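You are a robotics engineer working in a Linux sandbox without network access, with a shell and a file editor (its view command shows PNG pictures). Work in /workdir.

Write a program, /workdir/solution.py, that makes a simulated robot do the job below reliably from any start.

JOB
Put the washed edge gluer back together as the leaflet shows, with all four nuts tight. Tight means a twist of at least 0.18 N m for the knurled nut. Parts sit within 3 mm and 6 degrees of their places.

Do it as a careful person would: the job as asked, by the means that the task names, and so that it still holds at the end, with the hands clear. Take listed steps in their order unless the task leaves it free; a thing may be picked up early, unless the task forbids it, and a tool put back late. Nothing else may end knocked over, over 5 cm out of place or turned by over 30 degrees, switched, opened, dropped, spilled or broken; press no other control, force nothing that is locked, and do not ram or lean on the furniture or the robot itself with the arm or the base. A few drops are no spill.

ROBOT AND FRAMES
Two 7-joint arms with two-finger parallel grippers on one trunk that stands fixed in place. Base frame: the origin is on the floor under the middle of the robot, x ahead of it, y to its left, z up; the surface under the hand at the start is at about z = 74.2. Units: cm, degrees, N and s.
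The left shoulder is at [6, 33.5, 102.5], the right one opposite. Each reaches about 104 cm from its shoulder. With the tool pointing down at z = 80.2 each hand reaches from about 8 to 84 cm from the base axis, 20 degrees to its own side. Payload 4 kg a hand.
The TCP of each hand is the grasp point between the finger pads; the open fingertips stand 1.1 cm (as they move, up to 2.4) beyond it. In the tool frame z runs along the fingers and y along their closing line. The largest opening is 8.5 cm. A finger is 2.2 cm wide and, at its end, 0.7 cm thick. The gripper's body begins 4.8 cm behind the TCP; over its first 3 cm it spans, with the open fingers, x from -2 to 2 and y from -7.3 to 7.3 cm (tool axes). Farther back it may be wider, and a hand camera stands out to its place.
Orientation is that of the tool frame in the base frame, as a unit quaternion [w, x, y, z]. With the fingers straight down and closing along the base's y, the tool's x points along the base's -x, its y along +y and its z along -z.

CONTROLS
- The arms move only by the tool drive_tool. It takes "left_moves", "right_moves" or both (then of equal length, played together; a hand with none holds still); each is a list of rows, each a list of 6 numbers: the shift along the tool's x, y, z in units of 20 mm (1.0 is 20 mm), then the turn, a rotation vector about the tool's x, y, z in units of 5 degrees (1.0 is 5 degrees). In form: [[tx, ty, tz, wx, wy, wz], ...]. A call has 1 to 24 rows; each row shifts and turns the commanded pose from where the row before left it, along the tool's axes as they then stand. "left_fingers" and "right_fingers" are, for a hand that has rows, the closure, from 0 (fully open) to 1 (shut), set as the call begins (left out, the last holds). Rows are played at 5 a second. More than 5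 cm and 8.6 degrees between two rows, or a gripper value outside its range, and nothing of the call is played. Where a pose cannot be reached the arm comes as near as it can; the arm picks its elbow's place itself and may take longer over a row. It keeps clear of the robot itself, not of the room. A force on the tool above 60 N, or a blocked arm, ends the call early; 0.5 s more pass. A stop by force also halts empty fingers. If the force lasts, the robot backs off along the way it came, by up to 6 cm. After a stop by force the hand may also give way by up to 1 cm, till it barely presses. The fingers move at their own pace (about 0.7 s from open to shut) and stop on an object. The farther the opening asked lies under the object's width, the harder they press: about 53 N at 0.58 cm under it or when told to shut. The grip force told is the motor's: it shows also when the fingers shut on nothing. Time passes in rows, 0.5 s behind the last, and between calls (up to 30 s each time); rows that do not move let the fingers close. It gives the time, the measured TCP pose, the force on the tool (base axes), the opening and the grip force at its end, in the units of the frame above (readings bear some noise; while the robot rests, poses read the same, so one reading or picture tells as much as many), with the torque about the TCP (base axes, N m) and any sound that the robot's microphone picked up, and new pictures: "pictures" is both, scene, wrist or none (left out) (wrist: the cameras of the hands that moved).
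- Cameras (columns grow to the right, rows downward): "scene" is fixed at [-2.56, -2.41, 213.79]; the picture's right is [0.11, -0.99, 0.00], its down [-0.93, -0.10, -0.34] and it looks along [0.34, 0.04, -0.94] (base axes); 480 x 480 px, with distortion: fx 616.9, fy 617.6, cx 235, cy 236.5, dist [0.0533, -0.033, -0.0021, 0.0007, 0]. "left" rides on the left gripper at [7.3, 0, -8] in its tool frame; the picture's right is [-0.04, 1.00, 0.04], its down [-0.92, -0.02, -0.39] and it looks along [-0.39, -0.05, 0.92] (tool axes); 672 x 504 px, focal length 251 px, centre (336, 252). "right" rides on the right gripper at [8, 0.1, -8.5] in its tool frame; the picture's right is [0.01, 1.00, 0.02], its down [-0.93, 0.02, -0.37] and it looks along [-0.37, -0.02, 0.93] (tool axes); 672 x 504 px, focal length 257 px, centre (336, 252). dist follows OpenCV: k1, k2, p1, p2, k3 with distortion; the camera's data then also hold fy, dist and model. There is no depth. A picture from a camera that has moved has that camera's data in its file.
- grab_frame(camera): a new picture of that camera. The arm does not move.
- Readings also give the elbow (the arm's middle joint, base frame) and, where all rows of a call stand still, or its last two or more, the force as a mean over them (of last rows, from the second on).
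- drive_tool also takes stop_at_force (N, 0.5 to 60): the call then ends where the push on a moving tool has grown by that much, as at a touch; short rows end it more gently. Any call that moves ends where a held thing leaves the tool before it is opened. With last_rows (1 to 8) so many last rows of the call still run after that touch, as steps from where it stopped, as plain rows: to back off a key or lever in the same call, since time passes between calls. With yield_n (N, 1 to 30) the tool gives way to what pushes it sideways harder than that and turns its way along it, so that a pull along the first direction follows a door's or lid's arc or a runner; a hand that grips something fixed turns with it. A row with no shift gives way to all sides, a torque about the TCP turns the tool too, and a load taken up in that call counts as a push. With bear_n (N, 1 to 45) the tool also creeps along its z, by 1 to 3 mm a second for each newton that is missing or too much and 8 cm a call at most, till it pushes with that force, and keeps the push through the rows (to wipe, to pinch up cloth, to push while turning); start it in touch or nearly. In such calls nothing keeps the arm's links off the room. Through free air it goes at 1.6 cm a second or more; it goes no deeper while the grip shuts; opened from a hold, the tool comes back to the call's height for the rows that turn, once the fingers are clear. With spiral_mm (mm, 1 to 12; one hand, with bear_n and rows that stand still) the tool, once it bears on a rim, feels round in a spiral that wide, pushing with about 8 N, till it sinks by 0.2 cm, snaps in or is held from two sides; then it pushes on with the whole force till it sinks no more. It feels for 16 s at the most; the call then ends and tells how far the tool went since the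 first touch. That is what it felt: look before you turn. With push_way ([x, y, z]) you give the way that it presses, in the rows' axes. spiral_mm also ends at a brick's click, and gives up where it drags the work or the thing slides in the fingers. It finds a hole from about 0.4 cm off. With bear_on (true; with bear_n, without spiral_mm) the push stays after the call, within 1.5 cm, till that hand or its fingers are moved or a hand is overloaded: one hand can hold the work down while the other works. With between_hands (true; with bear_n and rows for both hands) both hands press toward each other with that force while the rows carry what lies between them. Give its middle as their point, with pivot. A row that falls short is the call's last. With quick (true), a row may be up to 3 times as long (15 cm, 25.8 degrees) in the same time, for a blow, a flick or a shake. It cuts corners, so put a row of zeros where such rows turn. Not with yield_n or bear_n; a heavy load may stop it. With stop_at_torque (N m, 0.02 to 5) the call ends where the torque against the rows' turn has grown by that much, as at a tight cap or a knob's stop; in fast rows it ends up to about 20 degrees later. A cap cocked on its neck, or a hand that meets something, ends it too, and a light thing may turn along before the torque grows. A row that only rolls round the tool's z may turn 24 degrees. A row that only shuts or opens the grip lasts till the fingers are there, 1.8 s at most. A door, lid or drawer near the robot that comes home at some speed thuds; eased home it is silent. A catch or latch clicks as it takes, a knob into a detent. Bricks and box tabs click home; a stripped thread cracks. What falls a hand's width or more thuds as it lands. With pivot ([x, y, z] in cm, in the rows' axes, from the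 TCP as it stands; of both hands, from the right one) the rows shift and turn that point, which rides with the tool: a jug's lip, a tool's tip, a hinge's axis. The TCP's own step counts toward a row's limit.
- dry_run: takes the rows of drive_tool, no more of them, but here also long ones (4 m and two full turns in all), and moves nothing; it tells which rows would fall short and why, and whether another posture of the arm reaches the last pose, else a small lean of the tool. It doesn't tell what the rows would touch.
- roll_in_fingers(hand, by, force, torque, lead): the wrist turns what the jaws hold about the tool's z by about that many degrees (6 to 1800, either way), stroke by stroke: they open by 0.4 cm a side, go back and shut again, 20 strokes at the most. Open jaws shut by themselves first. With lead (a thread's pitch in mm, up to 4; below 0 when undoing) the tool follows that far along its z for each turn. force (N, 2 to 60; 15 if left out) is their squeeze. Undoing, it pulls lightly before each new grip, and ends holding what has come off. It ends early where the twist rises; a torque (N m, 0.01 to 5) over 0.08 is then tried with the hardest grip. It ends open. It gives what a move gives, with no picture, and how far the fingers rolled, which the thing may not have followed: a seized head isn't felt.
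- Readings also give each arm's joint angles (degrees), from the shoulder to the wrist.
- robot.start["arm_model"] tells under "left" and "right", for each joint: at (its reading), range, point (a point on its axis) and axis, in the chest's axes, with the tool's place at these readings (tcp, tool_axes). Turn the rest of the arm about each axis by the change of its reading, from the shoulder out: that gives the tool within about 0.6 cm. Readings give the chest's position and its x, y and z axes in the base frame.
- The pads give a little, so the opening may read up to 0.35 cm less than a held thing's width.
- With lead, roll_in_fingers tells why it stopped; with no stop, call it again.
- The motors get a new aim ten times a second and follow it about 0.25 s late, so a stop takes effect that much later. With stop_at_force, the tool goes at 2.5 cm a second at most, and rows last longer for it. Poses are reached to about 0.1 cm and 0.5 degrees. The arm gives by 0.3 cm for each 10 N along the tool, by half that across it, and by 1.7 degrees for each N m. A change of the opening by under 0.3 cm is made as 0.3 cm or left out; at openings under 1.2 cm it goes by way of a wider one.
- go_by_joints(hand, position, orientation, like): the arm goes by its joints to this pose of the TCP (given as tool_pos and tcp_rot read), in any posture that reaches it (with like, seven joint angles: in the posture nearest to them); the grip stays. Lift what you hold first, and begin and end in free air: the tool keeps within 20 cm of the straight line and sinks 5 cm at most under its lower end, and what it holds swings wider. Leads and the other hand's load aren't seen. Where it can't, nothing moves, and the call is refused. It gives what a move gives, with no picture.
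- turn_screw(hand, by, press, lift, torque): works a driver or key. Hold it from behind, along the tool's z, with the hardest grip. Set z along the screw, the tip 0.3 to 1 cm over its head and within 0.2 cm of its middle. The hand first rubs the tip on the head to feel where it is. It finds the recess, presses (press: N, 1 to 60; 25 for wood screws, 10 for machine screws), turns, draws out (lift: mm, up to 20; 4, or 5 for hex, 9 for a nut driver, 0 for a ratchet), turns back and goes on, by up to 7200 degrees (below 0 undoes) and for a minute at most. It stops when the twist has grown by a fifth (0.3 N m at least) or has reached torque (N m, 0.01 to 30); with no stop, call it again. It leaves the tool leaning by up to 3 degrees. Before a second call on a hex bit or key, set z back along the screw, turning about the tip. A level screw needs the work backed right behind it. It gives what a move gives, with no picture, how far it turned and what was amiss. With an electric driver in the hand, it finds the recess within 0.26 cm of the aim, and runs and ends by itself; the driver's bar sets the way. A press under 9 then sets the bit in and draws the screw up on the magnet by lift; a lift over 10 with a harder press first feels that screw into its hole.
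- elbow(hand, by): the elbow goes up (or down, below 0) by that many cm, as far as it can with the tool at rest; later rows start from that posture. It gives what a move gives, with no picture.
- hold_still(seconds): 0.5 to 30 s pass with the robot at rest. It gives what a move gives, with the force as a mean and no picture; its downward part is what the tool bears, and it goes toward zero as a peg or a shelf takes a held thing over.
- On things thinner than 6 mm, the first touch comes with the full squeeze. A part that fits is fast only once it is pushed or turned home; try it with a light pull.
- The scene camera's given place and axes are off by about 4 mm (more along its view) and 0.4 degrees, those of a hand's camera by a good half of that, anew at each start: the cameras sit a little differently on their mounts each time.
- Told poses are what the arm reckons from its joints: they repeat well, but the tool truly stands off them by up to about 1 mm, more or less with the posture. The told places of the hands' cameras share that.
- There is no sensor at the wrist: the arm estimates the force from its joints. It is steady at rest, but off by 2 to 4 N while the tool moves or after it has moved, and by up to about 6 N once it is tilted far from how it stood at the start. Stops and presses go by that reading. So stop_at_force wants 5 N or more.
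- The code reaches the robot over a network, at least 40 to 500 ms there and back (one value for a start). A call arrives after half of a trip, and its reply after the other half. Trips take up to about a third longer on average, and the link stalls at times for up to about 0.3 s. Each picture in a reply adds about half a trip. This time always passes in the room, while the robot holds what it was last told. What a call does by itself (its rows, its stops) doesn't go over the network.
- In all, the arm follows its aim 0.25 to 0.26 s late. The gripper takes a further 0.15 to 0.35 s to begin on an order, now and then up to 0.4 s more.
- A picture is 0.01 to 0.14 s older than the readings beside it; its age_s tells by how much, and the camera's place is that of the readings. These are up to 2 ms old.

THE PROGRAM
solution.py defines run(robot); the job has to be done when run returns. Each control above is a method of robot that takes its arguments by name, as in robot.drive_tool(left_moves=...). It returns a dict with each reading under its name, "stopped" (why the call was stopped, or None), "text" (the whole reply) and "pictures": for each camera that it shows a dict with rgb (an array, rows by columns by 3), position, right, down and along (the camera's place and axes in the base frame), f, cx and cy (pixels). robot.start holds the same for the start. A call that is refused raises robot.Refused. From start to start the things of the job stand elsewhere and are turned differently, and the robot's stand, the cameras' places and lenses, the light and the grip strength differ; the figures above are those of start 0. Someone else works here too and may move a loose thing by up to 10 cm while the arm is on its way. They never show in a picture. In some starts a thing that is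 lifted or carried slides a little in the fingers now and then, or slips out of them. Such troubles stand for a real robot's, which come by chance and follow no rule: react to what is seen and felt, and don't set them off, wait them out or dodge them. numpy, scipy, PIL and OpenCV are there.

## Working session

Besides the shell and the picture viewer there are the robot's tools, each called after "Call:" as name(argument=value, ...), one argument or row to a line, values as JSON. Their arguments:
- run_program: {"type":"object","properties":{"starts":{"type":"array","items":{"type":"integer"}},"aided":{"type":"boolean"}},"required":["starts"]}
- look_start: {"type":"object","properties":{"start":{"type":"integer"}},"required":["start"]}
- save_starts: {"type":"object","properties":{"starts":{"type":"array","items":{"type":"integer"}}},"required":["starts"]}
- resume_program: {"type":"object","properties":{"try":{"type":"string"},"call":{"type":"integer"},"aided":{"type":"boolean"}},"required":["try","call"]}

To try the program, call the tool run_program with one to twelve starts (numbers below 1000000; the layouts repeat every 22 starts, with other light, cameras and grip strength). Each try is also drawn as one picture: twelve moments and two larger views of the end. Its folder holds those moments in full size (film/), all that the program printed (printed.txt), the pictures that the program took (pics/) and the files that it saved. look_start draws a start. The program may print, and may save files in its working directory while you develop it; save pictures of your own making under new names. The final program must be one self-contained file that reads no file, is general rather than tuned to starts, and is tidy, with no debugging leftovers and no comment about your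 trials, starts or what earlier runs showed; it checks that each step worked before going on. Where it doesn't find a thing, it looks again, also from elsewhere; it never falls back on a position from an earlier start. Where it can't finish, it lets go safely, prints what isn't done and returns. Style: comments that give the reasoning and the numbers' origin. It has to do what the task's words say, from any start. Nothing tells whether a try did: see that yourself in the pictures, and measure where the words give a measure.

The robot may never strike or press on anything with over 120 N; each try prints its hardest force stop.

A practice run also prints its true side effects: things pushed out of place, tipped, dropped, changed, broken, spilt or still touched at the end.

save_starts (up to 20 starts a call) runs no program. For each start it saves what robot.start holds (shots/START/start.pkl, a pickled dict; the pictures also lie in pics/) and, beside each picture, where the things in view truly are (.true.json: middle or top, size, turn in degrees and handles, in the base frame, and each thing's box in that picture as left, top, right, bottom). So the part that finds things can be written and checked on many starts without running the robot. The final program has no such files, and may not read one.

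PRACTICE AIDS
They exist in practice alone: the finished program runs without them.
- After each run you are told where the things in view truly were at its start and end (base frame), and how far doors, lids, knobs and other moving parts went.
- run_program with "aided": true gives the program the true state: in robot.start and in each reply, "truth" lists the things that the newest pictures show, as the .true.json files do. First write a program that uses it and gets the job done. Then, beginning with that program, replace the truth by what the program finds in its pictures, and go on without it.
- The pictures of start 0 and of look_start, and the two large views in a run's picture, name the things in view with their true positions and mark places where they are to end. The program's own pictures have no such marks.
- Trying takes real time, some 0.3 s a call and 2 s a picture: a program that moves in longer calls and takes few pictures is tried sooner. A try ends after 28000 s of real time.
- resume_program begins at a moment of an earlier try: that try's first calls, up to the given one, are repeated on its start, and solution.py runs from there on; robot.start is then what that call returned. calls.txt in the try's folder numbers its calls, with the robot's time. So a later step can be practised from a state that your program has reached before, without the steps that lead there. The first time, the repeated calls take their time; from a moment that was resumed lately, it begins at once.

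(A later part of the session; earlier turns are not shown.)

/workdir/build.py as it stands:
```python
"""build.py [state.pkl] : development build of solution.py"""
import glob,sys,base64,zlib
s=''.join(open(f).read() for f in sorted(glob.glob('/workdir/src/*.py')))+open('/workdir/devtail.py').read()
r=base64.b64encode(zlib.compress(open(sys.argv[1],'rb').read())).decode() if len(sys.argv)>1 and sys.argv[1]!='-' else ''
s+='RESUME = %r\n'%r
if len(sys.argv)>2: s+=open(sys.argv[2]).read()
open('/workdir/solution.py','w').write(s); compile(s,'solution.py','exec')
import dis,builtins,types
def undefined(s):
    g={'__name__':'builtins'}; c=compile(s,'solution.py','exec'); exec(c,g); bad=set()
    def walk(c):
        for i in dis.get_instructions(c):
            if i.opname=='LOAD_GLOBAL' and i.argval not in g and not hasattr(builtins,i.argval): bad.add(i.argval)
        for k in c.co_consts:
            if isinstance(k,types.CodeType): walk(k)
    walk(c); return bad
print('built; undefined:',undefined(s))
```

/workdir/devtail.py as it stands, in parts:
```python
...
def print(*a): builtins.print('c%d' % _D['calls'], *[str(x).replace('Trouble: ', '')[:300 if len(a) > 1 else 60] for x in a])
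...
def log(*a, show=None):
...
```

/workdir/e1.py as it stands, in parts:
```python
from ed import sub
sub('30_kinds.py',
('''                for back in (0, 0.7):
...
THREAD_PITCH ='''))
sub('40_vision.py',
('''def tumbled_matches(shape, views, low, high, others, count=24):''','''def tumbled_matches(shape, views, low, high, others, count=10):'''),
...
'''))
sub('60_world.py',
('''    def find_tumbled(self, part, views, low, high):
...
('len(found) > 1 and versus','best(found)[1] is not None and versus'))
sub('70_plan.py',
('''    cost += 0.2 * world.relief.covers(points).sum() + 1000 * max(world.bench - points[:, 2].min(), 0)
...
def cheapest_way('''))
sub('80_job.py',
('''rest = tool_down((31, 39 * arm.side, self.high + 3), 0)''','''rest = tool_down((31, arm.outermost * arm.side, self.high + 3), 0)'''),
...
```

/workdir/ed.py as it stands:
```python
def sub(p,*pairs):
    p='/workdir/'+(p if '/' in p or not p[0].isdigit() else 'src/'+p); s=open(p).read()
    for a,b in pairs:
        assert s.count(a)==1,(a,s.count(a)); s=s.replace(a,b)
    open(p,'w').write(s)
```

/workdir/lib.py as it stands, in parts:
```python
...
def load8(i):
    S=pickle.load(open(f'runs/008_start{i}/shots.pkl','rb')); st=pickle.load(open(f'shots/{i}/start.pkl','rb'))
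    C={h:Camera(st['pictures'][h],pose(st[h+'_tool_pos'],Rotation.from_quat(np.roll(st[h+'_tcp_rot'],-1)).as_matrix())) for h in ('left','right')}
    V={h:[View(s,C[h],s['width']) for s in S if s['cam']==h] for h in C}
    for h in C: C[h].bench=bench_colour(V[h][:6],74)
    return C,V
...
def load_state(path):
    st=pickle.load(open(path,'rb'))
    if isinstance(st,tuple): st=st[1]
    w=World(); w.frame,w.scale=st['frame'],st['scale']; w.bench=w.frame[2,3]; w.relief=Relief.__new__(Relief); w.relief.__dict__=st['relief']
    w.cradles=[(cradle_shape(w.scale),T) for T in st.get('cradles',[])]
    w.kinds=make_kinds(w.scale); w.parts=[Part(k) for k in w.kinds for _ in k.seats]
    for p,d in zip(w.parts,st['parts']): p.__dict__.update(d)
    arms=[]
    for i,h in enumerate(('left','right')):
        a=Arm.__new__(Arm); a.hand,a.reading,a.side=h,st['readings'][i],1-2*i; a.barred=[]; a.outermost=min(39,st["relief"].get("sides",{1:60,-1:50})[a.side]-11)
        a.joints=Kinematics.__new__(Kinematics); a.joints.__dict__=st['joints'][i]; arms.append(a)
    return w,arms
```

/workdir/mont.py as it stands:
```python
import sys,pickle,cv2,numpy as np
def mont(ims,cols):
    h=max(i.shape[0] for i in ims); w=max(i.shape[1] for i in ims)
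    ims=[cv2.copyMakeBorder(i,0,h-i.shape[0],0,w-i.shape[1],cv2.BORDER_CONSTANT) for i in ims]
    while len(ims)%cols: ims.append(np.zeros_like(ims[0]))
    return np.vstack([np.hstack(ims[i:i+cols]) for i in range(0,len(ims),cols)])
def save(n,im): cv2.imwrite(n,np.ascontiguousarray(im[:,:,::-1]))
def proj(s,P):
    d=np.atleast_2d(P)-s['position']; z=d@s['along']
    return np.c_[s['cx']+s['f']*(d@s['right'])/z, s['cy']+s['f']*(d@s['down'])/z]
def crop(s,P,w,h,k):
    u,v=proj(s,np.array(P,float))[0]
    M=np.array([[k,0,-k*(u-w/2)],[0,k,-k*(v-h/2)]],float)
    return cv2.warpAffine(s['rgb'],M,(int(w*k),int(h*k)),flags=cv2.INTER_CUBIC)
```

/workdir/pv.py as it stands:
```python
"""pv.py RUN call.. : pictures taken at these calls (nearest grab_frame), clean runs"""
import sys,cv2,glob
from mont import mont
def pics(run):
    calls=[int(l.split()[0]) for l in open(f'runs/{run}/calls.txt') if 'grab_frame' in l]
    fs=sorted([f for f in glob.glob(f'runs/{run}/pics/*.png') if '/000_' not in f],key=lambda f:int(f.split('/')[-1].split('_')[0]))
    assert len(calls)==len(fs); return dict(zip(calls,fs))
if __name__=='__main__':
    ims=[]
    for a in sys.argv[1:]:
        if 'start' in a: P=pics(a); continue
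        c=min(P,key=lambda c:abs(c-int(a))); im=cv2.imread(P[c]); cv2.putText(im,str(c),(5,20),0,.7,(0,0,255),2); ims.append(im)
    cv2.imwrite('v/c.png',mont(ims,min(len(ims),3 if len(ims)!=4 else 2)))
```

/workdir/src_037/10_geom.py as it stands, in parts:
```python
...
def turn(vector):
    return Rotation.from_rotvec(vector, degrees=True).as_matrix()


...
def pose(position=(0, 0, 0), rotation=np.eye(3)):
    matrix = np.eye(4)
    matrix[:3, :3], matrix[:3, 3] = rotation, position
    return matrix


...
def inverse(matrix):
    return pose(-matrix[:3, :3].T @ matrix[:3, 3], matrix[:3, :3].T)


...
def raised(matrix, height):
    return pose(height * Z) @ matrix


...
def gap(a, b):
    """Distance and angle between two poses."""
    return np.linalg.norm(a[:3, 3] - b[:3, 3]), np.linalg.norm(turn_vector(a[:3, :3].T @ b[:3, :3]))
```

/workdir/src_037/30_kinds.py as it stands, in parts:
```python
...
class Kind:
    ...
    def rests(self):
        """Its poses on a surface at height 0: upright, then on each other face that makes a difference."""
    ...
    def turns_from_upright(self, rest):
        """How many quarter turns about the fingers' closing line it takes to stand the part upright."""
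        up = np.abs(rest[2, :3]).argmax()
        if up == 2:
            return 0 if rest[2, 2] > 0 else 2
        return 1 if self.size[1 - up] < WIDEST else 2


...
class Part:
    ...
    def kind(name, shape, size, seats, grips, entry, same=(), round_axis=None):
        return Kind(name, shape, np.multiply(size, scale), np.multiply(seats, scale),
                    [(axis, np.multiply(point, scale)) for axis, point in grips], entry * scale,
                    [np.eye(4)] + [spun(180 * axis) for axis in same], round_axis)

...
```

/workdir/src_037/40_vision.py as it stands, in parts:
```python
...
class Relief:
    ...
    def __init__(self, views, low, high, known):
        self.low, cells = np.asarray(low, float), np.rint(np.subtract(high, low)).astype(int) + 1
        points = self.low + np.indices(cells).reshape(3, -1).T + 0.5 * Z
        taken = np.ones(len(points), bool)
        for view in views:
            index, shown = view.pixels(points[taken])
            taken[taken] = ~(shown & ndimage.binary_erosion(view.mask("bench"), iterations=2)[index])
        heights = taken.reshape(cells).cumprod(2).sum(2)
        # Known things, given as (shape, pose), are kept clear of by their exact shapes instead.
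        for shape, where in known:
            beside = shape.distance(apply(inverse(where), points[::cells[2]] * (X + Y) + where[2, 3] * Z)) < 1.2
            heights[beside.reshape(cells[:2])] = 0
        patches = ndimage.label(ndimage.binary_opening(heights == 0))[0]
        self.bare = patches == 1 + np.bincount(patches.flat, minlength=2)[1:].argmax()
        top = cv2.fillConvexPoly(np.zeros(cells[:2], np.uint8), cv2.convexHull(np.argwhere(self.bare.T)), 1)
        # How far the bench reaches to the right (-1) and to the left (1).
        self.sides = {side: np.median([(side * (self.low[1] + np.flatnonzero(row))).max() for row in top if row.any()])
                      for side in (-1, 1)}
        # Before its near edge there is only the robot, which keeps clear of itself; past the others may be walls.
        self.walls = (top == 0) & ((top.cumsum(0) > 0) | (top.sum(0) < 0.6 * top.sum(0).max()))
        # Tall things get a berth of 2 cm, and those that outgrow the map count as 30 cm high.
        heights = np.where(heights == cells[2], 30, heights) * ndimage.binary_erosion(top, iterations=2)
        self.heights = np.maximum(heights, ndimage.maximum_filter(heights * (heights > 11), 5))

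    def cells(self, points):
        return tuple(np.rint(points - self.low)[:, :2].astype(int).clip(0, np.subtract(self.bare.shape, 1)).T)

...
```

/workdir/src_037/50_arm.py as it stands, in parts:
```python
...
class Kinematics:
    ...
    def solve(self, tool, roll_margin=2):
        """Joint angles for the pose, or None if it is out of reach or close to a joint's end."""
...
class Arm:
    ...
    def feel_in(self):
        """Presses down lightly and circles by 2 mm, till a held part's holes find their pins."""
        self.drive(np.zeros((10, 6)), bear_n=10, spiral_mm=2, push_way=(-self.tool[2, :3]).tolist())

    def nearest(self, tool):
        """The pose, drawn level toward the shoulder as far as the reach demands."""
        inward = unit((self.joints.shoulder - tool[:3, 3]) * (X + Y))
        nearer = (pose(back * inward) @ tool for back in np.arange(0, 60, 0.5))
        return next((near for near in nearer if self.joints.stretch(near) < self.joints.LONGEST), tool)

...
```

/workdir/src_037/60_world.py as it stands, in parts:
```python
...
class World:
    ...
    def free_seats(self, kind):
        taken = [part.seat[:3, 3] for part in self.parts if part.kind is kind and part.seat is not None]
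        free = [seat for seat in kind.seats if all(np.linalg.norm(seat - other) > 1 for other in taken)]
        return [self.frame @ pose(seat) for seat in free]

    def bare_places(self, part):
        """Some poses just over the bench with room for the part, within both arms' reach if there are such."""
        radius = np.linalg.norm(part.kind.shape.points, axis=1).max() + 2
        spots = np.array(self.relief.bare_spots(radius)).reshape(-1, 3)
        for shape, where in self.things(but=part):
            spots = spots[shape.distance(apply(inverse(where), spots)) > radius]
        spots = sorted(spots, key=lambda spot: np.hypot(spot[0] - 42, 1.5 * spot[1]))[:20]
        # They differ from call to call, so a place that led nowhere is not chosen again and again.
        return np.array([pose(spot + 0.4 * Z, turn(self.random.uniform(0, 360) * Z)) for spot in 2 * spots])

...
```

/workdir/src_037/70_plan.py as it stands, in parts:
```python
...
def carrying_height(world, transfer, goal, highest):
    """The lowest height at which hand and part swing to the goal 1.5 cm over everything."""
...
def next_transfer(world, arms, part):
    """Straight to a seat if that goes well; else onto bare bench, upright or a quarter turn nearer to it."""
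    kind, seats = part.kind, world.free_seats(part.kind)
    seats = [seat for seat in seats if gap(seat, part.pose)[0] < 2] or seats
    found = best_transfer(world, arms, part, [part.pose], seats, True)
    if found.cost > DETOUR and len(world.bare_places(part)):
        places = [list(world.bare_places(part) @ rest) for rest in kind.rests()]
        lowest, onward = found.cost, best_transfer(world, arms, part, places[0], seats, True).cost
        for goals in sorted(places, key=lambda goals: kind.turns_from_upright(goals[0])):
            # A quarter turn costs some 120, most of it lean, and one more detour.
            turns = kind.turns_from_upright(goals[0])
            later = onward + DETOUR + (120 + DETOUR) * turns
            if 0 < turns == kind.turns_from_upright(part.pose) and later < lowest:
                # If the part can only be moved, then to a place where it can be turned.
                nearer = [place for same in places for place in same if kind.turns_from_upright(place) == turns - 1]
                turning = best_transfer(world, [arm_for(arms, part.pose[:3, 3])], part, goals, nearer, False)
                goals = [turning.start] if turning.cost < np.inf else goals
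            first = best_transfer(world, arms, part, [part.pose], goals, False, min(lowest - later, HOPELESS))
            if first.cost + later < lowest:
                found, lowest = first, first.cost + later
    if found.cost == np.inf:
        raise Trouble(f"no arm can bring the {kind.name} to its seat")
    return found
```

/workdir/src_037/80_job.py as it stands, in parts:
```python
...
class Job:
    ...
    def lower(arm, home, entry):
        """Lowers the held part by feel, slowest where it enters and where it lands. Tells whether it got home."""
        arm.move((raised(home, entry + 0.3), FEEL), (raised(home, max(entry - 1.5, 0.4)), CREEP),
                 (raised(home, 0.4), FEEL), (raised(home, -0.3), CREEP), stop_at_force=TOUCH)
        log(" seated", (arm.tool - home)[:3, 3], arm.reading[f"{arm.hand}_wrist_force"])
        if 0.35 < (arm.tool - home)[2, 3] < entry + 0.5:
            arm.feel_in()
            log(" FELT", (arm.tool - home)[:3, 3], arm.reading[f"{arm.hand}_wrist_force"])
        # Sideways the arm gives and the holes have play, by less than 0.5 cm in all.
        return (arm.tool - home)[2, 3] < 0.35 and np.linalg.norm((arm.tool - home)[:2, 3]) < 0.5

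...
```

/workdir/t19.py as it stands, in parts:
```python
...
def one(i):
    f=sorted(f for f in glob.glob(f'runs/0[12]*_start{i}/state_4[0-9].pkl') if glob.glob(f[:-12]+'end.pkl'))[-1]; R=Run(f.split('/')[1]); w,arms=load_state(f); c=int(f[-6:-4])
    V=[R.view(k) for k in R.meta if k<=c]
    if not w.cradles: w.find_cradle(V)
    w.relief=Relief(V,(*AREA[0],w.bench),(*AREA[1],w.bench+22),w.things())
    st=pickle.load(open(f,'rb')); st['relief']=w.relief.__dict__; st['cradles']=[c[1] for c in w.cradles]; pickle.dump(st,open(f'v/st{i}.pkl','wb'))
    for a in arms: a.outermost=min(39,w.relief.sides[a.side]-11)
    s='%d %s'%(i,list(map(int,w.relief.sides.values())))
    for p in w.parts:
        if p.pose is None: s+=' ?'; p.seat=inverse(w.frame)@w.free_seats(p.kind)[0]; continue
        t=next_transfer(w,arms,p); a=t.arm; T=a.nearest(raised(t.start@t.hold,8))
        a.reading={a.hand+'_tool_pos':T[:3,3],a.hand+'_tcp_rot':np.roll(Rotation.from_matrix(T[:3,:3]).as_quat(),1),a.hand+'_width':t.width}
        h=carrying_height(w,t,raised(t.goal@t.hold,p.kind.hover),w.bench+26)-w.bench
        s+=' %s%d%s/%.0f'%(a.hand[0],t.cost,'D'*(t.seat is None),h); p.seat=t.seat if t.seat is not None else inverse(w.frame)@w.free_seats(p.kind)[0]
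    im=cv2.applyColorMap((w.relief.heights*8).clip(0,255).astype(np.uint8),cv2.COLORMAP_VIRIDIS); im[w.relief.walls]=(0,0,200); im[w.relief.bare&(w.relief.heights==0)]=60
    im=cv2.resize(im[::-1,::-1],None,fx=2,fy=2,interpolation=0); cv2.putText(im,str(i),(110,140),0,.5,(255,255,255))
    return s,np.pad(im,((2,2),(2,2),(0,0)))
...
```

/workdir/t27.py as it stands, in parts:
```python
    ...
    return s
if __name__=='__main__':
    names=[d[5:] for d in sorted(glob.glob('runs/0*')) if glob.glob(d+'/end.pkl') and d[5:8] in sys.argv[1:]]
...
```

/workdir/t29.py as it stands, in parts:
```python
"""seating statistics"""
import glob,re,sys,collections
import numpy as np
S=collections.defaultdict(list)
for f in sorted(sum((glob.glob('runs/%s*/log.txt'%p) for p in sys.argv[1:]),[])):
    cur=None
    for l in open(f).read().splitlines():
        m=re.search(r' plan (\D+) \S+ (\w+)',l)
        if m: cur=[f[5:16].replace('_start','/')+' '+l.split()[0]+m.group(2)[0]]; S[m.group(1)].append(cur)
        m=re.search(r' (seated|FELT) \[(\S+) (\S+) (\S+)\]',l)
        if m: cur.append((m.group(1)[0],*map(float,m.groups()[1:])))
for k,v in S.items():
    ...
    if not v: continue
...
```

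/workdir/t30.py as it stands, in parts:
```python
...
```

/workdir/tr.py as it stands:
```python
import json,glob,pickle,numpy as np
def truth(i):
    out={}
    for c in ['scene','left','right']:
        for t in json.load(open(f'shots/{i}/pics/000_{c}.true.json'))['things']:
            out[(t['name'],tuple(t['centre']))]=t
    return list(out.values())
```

```bash
cd /workdir && python t30.py 036 038; grep -h -B1 -A12 DETOUR runs/03[68]*/log.txt | grep -E "plan" | cut -c1-170 | head -40
```

```text
036/46 c221 knurled nut h7 edge 9 gluer 18 went [ 0. -0.] z0.6 tilt 0.1
036/49 c181 bearing cap h13 edge 31 gluer 16 went [ 1. -3.] z0.6 tilt 0.9
036/59 c501 feed table h5 edge 5 gluer 26 went [-0. -0.] z0.3 tilt 0.3
036/62 c373 knurled nut h13 edge 23 gluer 26 went [ 0. -0.] z0.6 tilt 0.2
036/62 c599 feed table h14 edge 22 gluer 17 went [ 4. -3.] z0.3 tilt 0.3
038/65 c319 knurled nut h3 edge 37 gluer 25 went [-0. -0.] z0.5 tilt 0.5
038/65 c381 delivery table h5 edge 18 gluer 23 went [-0. -0.] z0.3 tilt 0.2
038/65 c415 delivery table h13 edge 23 gluer 16 went [-1. -1.] z0.3 tilt 0.2
038/69 c391 delivery table h11 edge 18 gluer 25 went [-0. -0.] z0.3 tilt 0.3
038/69 c465 side guide h13 edge 23 gluer 21 went [ 0. -1.] z0.8 tilt 179.7
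038/72 c202 bearing cap h14 edge 34 gluer 21 went [-1. -0.] z0.7 tilt 90.4
038/72 c269 bearing cap h14 edge 13 gluer 26 went [-9.  1.] z0.7 tilt 90.1
038/72 c490 delivery table h15 edge 24 gluer 18 went [1. 1.] z0.3 tilt 179.8
038/72 c521 delivery table h18 edge 7 gluer 22 went [nan nan] znan tilt None
038/74 c52 glue pan h9 edge 7 gluer 17 went [1. 1.] z1.5 tilt 0.2
038/74 c87 glue pan h14 edge 24 gluer 0 went [-0. -0.] z2.7 tilt 0.1
038/74 c295 bearing cap h4 edge 21 gluer 35 went [ 0. -0.] z0.6 tilt 1.1
038/75 c251 knurled nut h6 edge 9 gluer 21 went [-6.  3.] z0.7 tilt 16.2
c459 1808s plan delivery table 2.77 right <[0.00 0.00 1.14] yaw 180.0 tilt 180.0> [DETOUR <[40.00 1.00 75.08] yaw 106.5 tilt 0.0>]
c495 1922s plan delivery table 2.49 left <[-0.00 0.47 1.84] yaw 90.0 tilt 180.0> 
c107 310s plan glue wiper 335.71 left <[-3.76 -0.29 -1.80] yaw 0.0 tilt 0.0> [DETOUR <[79.00 34.00 76.02] yaw -39.6 tilt 180.0>]
c133 383s plan glue wiper 34.66 left <[3.76 -0.29 -1.80] yaw 180.0 tilt 0.0> [DETOUR <[73.00 31.00 76.02] yaw 38.7 tilt 180.0>]
c162 469s plan glue wiper 31.14 left <[3.76 -0.29 -1.80] yaw 180.0 tilt 0.0> [DETOUR <[37.00 28.00 76.02] yaw 89.0 tilt 180.0>]
c191 554s plan glue wiper 59.97 left <[3.76 -0.29 -1.80] yaw 180.0 tilt 0.0> [DETOUR <[73.00 31.00 76.02] yaw -66.9 tilt 180.0>]
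c220 640s plan glue wiper 34.59 left <[3.76 -0.29 -1.80] yaw 180.0 tilt 0.0> [DETOUR <[37.00 25.00 76.02] yaw 110.7 tilt 180.0>]
c249 739s plan glue wiper 52.29 left <[-4.07 0.00 2.65] yaw 0.0 tilt 180.0> 
c316 1192s plan knurled nut 36.76 right <[0.00 0.74 2.23] yaw -90.0 tilt 162.0> [DETOUR <[67.00 1.00 74.16] yaw 104.1 tilt 0.0>]
c351 1291s plan knurled nut 4.15 left <[0.00 0.00 2.06] yaw 0.0 tilt 180.0> 
c83 216s plan glue wiper 62.16 right <[-3.46 0.00 2.35] yaw 0.0 tilt 180.0> [DETOUR <[67.00 -20.00 74.26] yaw 121.6 tilt 0.0>]
c117 323s plan glue wiper 72.59 right <[3.82 -0.00 2.64] yaw 180.0 tilt 180.0> 
c405 1494s plan knurled nut 1.84 right <[0.00 0.00 2.00] yaw 90.0 tilt 180.0> [DETOUR <[43.00 1.00 74.07] yaw 2.2 tilt 0.0>]
c440 1601s plan knurled nut 0.98 left <[0.00 0.00 2.06] yaw 0.0 tilt 180.0> 
c313 1250s plan knurled nut 58.67 left <[0.00 0.72 2.22] yaw 90.0 tilt 162.0> [DETOUR <[43.00 1.00 75.51] yaw 106.5 tilt 0.0>]
c348 1359s plan knurled nut 0.70 left <[0.00 0.00 2.05] yaw 0.0 tilt 180.0> 
c222 560s plan bearing cap 5.47 right <[-1.08 0.00 0.00] yaw 0.0 tilt 90.0> [DETOUR <[43.00 13.00 75.21] yaw 175.1 tilt 90.0>]
c258 681s plan bearing cap 119.01 right <[-1.40 0.00 1.36] yaw 0.0 tilt 126.0> [DETOUR <[40.00 -5.00 75.11] yaw -73.5 tilt 0.0>]
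c290 782s plan bearing cap 111.38 left <[-1.40 0.00 1.36] yaw 0.0 tilt 126.0> [DETOUR <[46.00 7.00 75.11] yaw -138.2 tilt 0.0>]
c324 890s plan bearing cap 7.06 right <[0.00 0.00 1.24] yaw 0.0 tilt 180.0> 
c510 2182s plan delivery table 93.97 right <[0.00 0.60 -2.05] yaw 90.0 tilt 36.0> [DETOUR <[37.00 -2.00 78.50] yaw -143.4 tilt 90.0>]
c325 1405s plan knurled nut 44.73 right <[0.00 0.69 2.20] yaw 90.0 tilt 162.0> [DETOUR <[43.00 1.00 74.11] yaw -156.8 tilt 0.0>]
c378 1543s plan knurled nut 2.14 left <[0.00 0.00 2.04] yaw 0.0 tilt 180.0> 
```

View /workdir/v/rel.png

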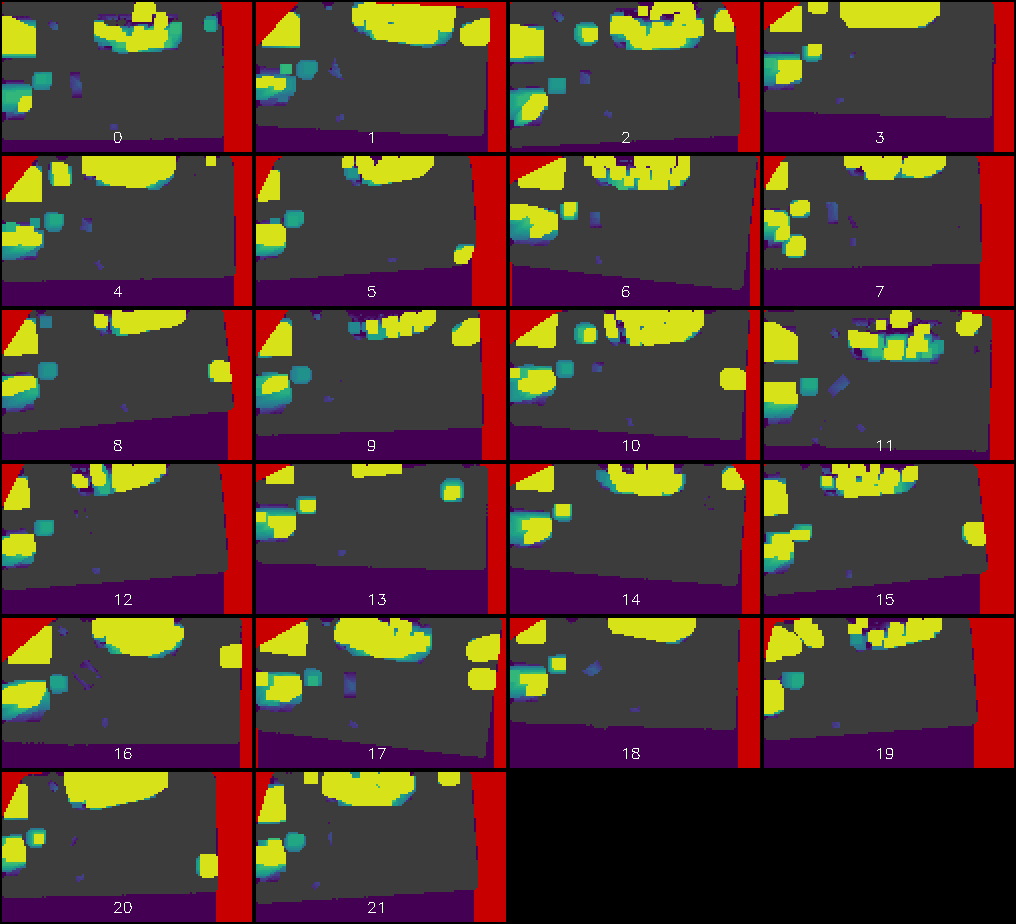

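```bash
cd /workdir && head -3 t1[3-7].py t20.py tp.py tp2.py | cut -c1-160; cat t20.py; cat x4.py
```

```text
==> t13.py <==
from lib import *
cal=pickle.load(open('cal.pkl','rb'))
ims=[]

==> t14.py <==
from lib import *
cal=pickle.load(open('cal.pkl','rb')); _,fits=pickle.load(open('tones.pkl','rb'))
c0=np.zeros(3)

==> t15.py <==
from lib import *
w,arms=load_state('runs/024_start2/state_348.pkl')
p=[p for p in w.parts if p.seat is None][0]

==> t16.py <==
from lib import *
ims=[]
for i in range(22):

==> t17.py <==
from lib import *
w,arms=load_state('runs/027_start9/state_229.pkl'); a=arms[1]
print(a.tool[:3,3].round(),a.reading['right_elbow'],a.reading['right_joint angles'])

==> t20.py <==
from lib import *
import resource
def m(t): print(t,resource.getrusage(0).ru_maxrss//1024,'MB','%.0fs'%time.process_time())

==> tp.py <==
"""offline planner test on the true layouts"""
from lib import *
import lib

==> tp2.py <==
"""offline: turn every part upright from every face"""
from lib import *
import os
from lib import *
import resource
def m(t): print(t,resource.getrusage(0).ru_maxrss//1024,'MB','%.0fs'%time.process_time())
m('start'); R=Run('025_start13'); w,arms=load_state('v/st13.pkl'); V=[R.view(k) for k in R.meta if k<=42]; m('views')
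old=[p.pose for p in w.parts]
for p in w.parts: p.pose=None
c=w.cradles; w.cradles=[]
w.find_frame(V); m('frame'); w.find_parts(w.parts,V,*AREA,False); m('parts'); w.cradles=c
print([round(float(min(gap(p.pose,o)[0] for o in old)),2) for p in w.parts])
Relief(V,(*AREA[0],w.bench),(*AREA[1],w.bench+22),w.things()); m('relief')
p=w.parts[3]; T=p.pose; p.pose=None; print(gap(w.find_tumbled(p,V,*AREA,[]),T)); m('tumbled')
print({k:(v.dtype,v.nbytes) for k,v in V[0].__dict__.items() if hasattr(v,'nbytes') and v.nbytes>1e5})
# dev only: deliberate drops on the real carrying path, to practise the recovery
_rng=None; _dropped=set(); _seat=Job.seat; _fp=Job.fit_part; _lf=Job.look_for; _unseen={}
def _fp2(self,part):
    if part.kind.screws and part is not [p for p in self.world.parts if p.kind.screws][0]: return True
    if _unseen.get(part,0)>=2: return False
    return _fp(self,part)
def _lf2(self,part):
    try: _lf(self,part)
    except Trouble as t:
        if 'not in sight' in str(t): _unseen[part]=_unseen.get(part,0)+1
        raise
def _seat2(self,transfer):
    global _rng
    _rng=_rng or np.random.default_rng(int(self.world.frame[0,3]*1000)); arm=transfer.arm
    if transfer.part not in _dropped:
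        _dropped.add(transfer.part)
        if _rng.random()<(.95 if transfer.part.kind.screws else PDROP):
            share=_rng.uniform(*SHARE); goal=raised(transfer.goal@transfer.hold,transfer.part.kind.hover)
            h=carrying_height(self.world,transfer,goal,self.high)
            a,b=(arm.joints.solve(arm.aloft(t,h)) for t in (arm.tool,goal)); T=arm.joints.forward(a+share*(b-a))[0]
            self.park(self.arms[arm is self.arms[0]]); arm.rise(h+1); T[2,3]=h+1
            arm.swing(T@spun(_rng.uniform(*LEAN)*Y))
            arm.set_fingers(min(OPEN,arm.width+.6)); log('INJECT',transfer.part.kind.name,share,apply(inverse(self.world.frame),T[:3,3]))
            arm.rise(h+6); arm.set_fingers(0); raise Trouble('drop '+transfer.part.kind.name)
    return _seat(self,transfer)
Job.seat=_seat2; Job.fit_part=_fp2; Job.look_for=_lf2
def print(*a): pass
def _assemble(self):
    if self.persist(self.survey,3):
        for part in self.world.parts:
            if not self.persist(functools.partial(self.fit_part,part),9):
                log('GAVEUP',part.kind.name)
                if part.kind.name not in ('knurled nut','glue wiper','delivery table'): return
Job.assemble=_assemble
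PDROP=.45; SHARE=(0,1); LEAN=(-15,15)
```

```bash
cd /workdir && cat > t31.py <<'E'
"""offline: stand fallen parts upright; steps, distance from the edge, way, wrist travel"""
from lib import *
from multiprocessing import Pool
def one(i):
    w,arms=load_state(f'v/st{i}.pkl'); rng=np.random.default_rng(i); out=[]
    top=cv2.fillConvexPoly(np.zeros(w.relief.bare.shape,np.uint8),cv2.convexHull(np.argwhere(w.relief.bare.T)),1); w.relief.inland=top.cumsum(0).astype(int)
    edge=lambda T: w.relief.inland[w.relief.cells(T[None,:3,3])][0]
    chosen=rng.choice([0,2,3,6,8,12,13,14],2,replace=False)
    for n,p in enumerate(w.parts):
        if n in chosen and p.pose is not None:
            K=p.kind; rests=[r for r in K.rests() if K.turns_from_upright(r)]
            p.pose=pose((*p.pose[:2,3],w.bench),turn(rng.uniform(0,360)*Z))@rests[rng.integers(len(rests))]
            need=K.turns_from_upright(p.pose); steps=[]; t0=time.time()
            for _ in range(8):
                try: t=next_transfer(w,arms,p)
                except Trouble: steps.append(('NOARM',0,0,0,0,0)); continue
                if t.seat is not None: break
                a=t.arm; T=a.nearest(raised(t.start@t.hold,8))
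                a.reading={a.hand+'_tool_pos':T[:3,3],a.hand+'_tcp_rot':np.roll(Rotation.from_matrix(T[:3,:3]).as_quat(),1),a.hand+'_width':t.width}
                h=carrying_height(w,t,raised(t.goal@t.hold,8),w.bench+26)-w.bench
                dj=np.abs(a.joints.solve(t.start@t.hold)-a.joints.solve(t.goal@t.hold)).max()
                steps.append(('T' if K.turns_from_upright(t.goal)!=K.turns_from_upright(p.pose) else 'm' if K.turns_from_upright(t.goal) else 'h',t.cost,min(edge(t.goal),edge(t.start)),gap(t.goal,t.start)[0],h,dj))
                p.pose=raised(t.goal,-.4)
            else: steps.append(('FAIL',0,0,0,0,0))
            out.append((i,K.name,need,steps,time.time()-t0))
        p.pose=None; p.seat=inverse(w.frame)@w.free_seats(p.kind)[0]
    return out
if __name__=='__main__':
    R=sum(Pool(2).map(one,range(22),1),[])
    for i,k,need,steps,t in R:
        if '-v' in sys.argv or len(steps)>need+1: print(i,k,need,' '.join('%s%d/e%d/d%d/h%d/j%d'%s for s in steps))
    S=[s for r in R for s in r[3]]; T=np.array([s[1:] for s in S if s[0]=='T'])
    print('need',sum(r[2] for r in R),{k:sum(s[0]==k for s in S) for k in ('T','m','h','NOARM','FAIL')},'mean cost/edge/dist/h/j',T.mean(0).round(),'edge<12',(T[:,1]<12).sum(),'time',sum(r[4] for r in R))
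E
time python t31.py
```

```text
need 55 {'T': 55, 'm': 20, 'h': 0, 'NOARM': 0, 'FAIL': 0} mean cost/edge/dist/h/j [104.  13.  15.  18. 149.] edge<12 34 time 608.0105798244476
real	5m8.571s
user	10m1.981s
sys	0m0.609s
```

```bash
cd /workdir && cat > e2.py <<'E'
from ed import sub
sub('40_vision.py',
('''        # Before its near edge there is only the robot, which keeps clear of itself; past the others may be walls.
        self.walls = (top == 0) & ((top.cumsum(0) > 0) | (top.sum(0) < 0.6 * top.sum(0).max()))
''','''        # Before its near edge there is only the robot, which keeps clear of itself; past the others may be walls.
        self.from_edge = top.cumsum(0, int)
        self.walls = (top == 0) & ((self.from_edge > 0) | (top.sum(0) < 0.6 * top.sum(0).max()))
'''))
sub('60_world.py',
('''    def bare_places(self, part):
        """Some poses just over the bench with room for the part, within both arms' reach if there are such."""
''','''    def bare_places(self, part, aside=0, margin=0):
        """Some poses just over the bench with room for the part: near y = aside, and margin in from the edge."""
'''),
('''        spots = sorted(spots, key=lambda spot: np.hypot(spot[0] - 42, 1.5 * spot[1]))[:20]
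''','''        short = (margin - self.relief.from_edge[self.relief.cells(spots)]).clip(0)
        spots = list(spots[np.argsort(np.hypot(spots[:, 0] - 42, 1.5 * (spots[:, 1] - aside)) + 5 * short)[:20]])
'''))
sub('70_plan.py',
('''        places = [list(world.bare_places(part) @ rest) for rest in kind.rests()]
''','''        # A part changes hands in the middle. It is turned over on its own side, well in from the bench's
        # edge: one that slips out while it hangs aslant bounces far.
        region = (np.clip(part.pose[1, 3], -25, 25), 20) if kind.turns_from_upright(part.pose) and not kind.rolls else ()
        places = [list(world.bare_places(part, *region) @ rest) for rest in kind.rests()]
'''))
sub('80_job.py',
('''        if 0.35 < (arm.tool - home)[2, 3] < entry + 0.5:
            arm.feel_in()
            log(" FELT", (arm.tool - home)[:3, 3], arm.reading[f"{arm.hand}_wrist_force"])
''','''        # A part may catch more than once: on a stud's tip, and on its shank 1 cm farther down.
        highest = entry + 0.5
        while 0.35 < (arm.tool - home)[2, 3] < highest:
            highest = (arm.tool - home)[2, 3] - 0.5
            arm.feel_in()
            log(" FELT", (arm.tool - home)[:3, 3], arm.reading[f"{arm.hand}_wrist_force"])
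'''))
E
python e2.py; time python t31.py
```

```text
multiprocessing.pool.RemoteTraceback: 
"""
Traceback (most recent call last):
  File "/workdir/t31.py", line 15, in one
    try: t=next_transfer(w,arms,p)
           ~~~~~~~~~~~~~^^^^^^^^^^
  File "/workdir/src/70_plan.py", line 116, in next_transfer
    if found.cost > DETOUR and len(world.bare_places(part)):
                                   ~~~~~~~~~~~~~~~~~^^^^^^
  File "/workdir/src/60_world.py", line 79, in bare_places
    short = (margin - self.relief.from_edge[self.relief.cells(spots)]).clip(0)
                      ^^^^^^^^^^^^^^^^^^^^^
AttributeError: 'Relief' object has no attribute 'from_edge'
"""

The above exception was the direct cause of the following exception:

Traceback (most recent call last):
  File "/workdir/t31.py", line 29, in <module>
    R=sum(Pool(2).map(one,range(22),1),[])
          ~~~~~~~~~~~^^^^^^^^^^^^^^^^^
AttributeError: 'Relief' object has no attribute 'from_edge'

real	0m0.871s
user	0m1.270s
sys	0m0.096s
```

```bash
cd /workdir && cat > e2.py <<'E'
from ed import sub
sub('30_kinds.py',
('''        if up == 2:
            return 0 if rest[2, 2] > 0 else 2
''','''        if self.rolls or up == 2:
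            return 0 if self.rolls or rest[2, 2] > 0 else 2
'''))
sub('70_plan.py',(' and not kind.rolls else ()',' else ()'))
s=open('lib.py').read()
s=s.replace("    w.cradles=[(cradle","    w.relief.from_edge=cv2.fillConvexPoly(np.zeros(w.relief.bare.shape,np.uint8),cv2.convexHull(np.argwhere(w.relief.bare.T)),1).cumsum(0,int)\n    w.cradles=[(cradle")
open('lib.py','w').write(s)
E
python e2.py; time python t31.py
```

```text
17 delivery table 2 m29/e11/d15/h15/j49 T94/e21/d12/h15/j143 m1/e27/d8/h18/j184 T93/e27/d9/h17/j194
need 55 {'T': 55, 'm': 24, 'h': 0, 'NOARM': 0, 'FAIL': 0} mean cost/edge/dist/h/j [104.  17.  12.  17. 161.] edge<12 16 time 612.260175704956
real	5m10.992s
user	10m8.409s
sys	0m0.643s
```

```bash
cd /workdir && grep grab_frame runs/037_start72/calls.txt | awk '$1>80&&$1<150{printf "%s:%d ",$1,$2}'; python pv.py 037_start72 96 101 105 116 124 129
```

```text
82:216 84:218 89:235 93:242 98:254 104:270 106:272 110:286 112:292 114:298 120:315 124:322 128:329 133:341 135:343 139:354 143:361 148:373 
```

View /workdir/v/c.png

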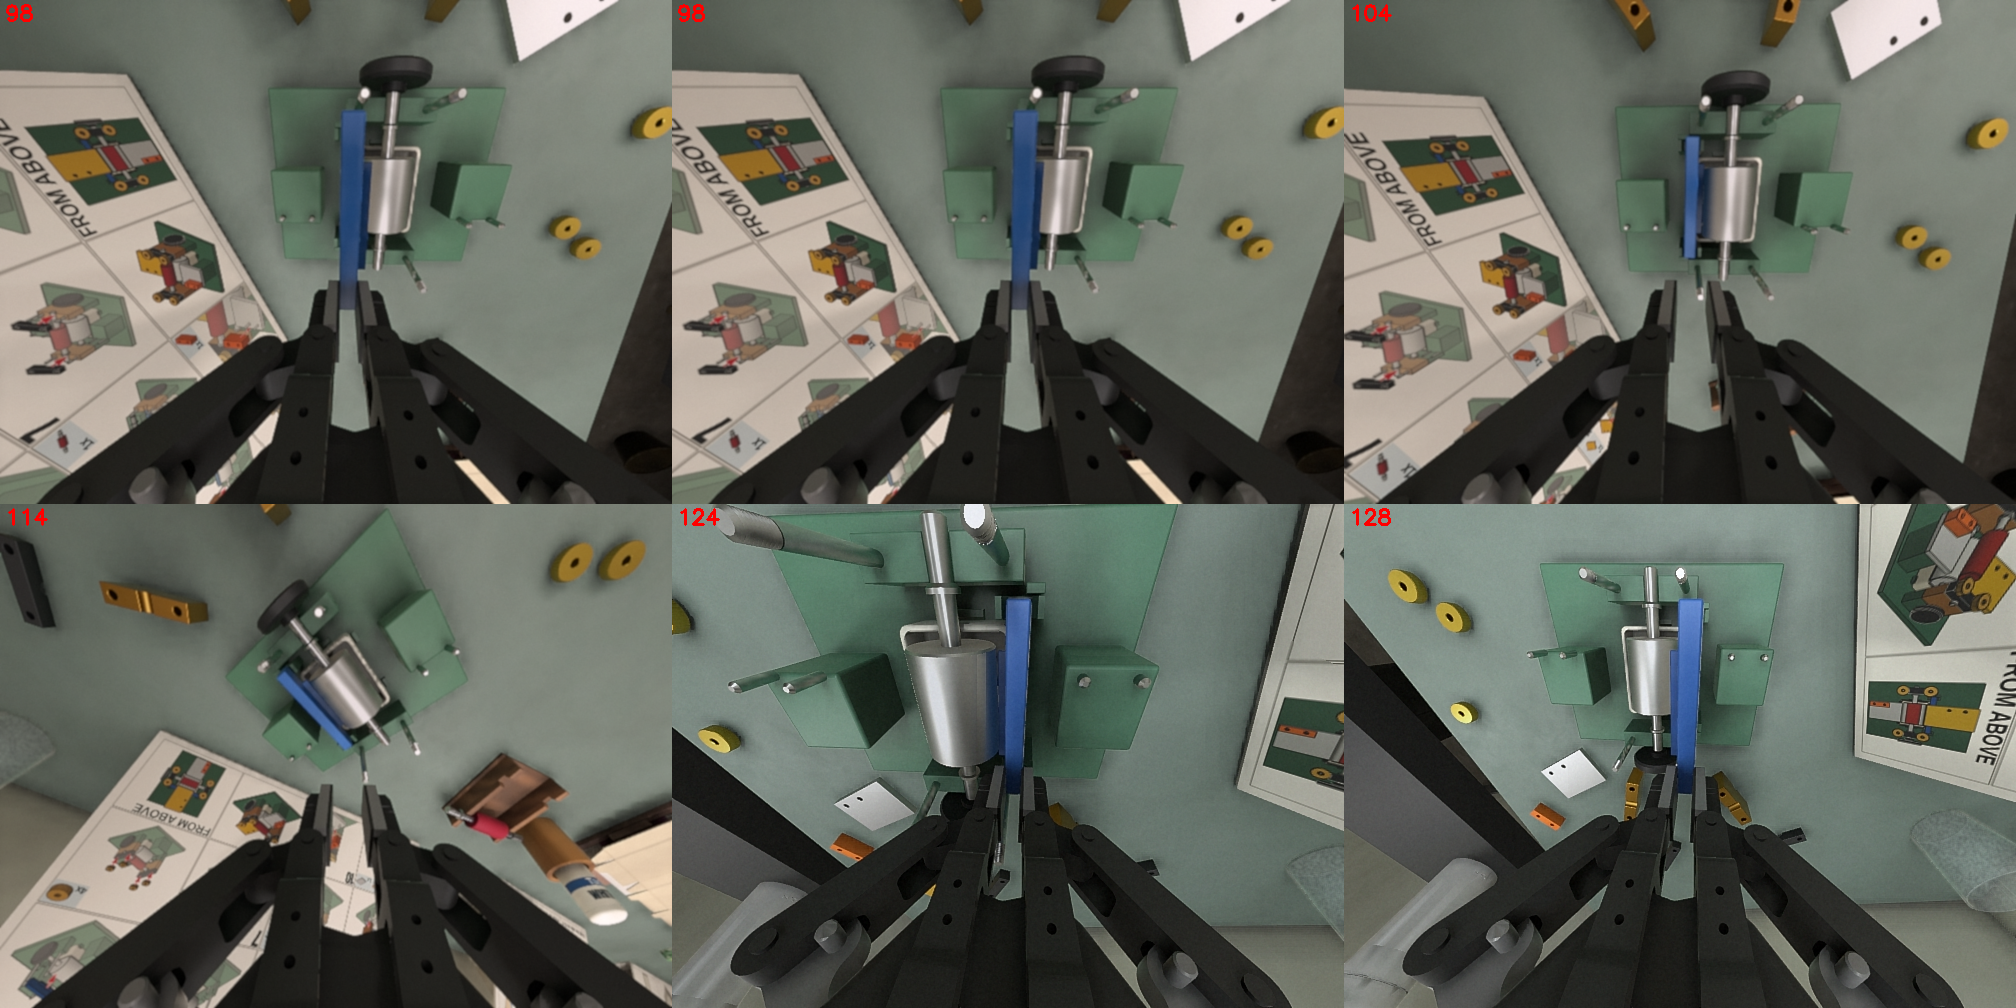

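```bash
cd /workdir; python final.py check; python build.py
```

```text
undefined set() unused set() set()
built; undefined: set()
```

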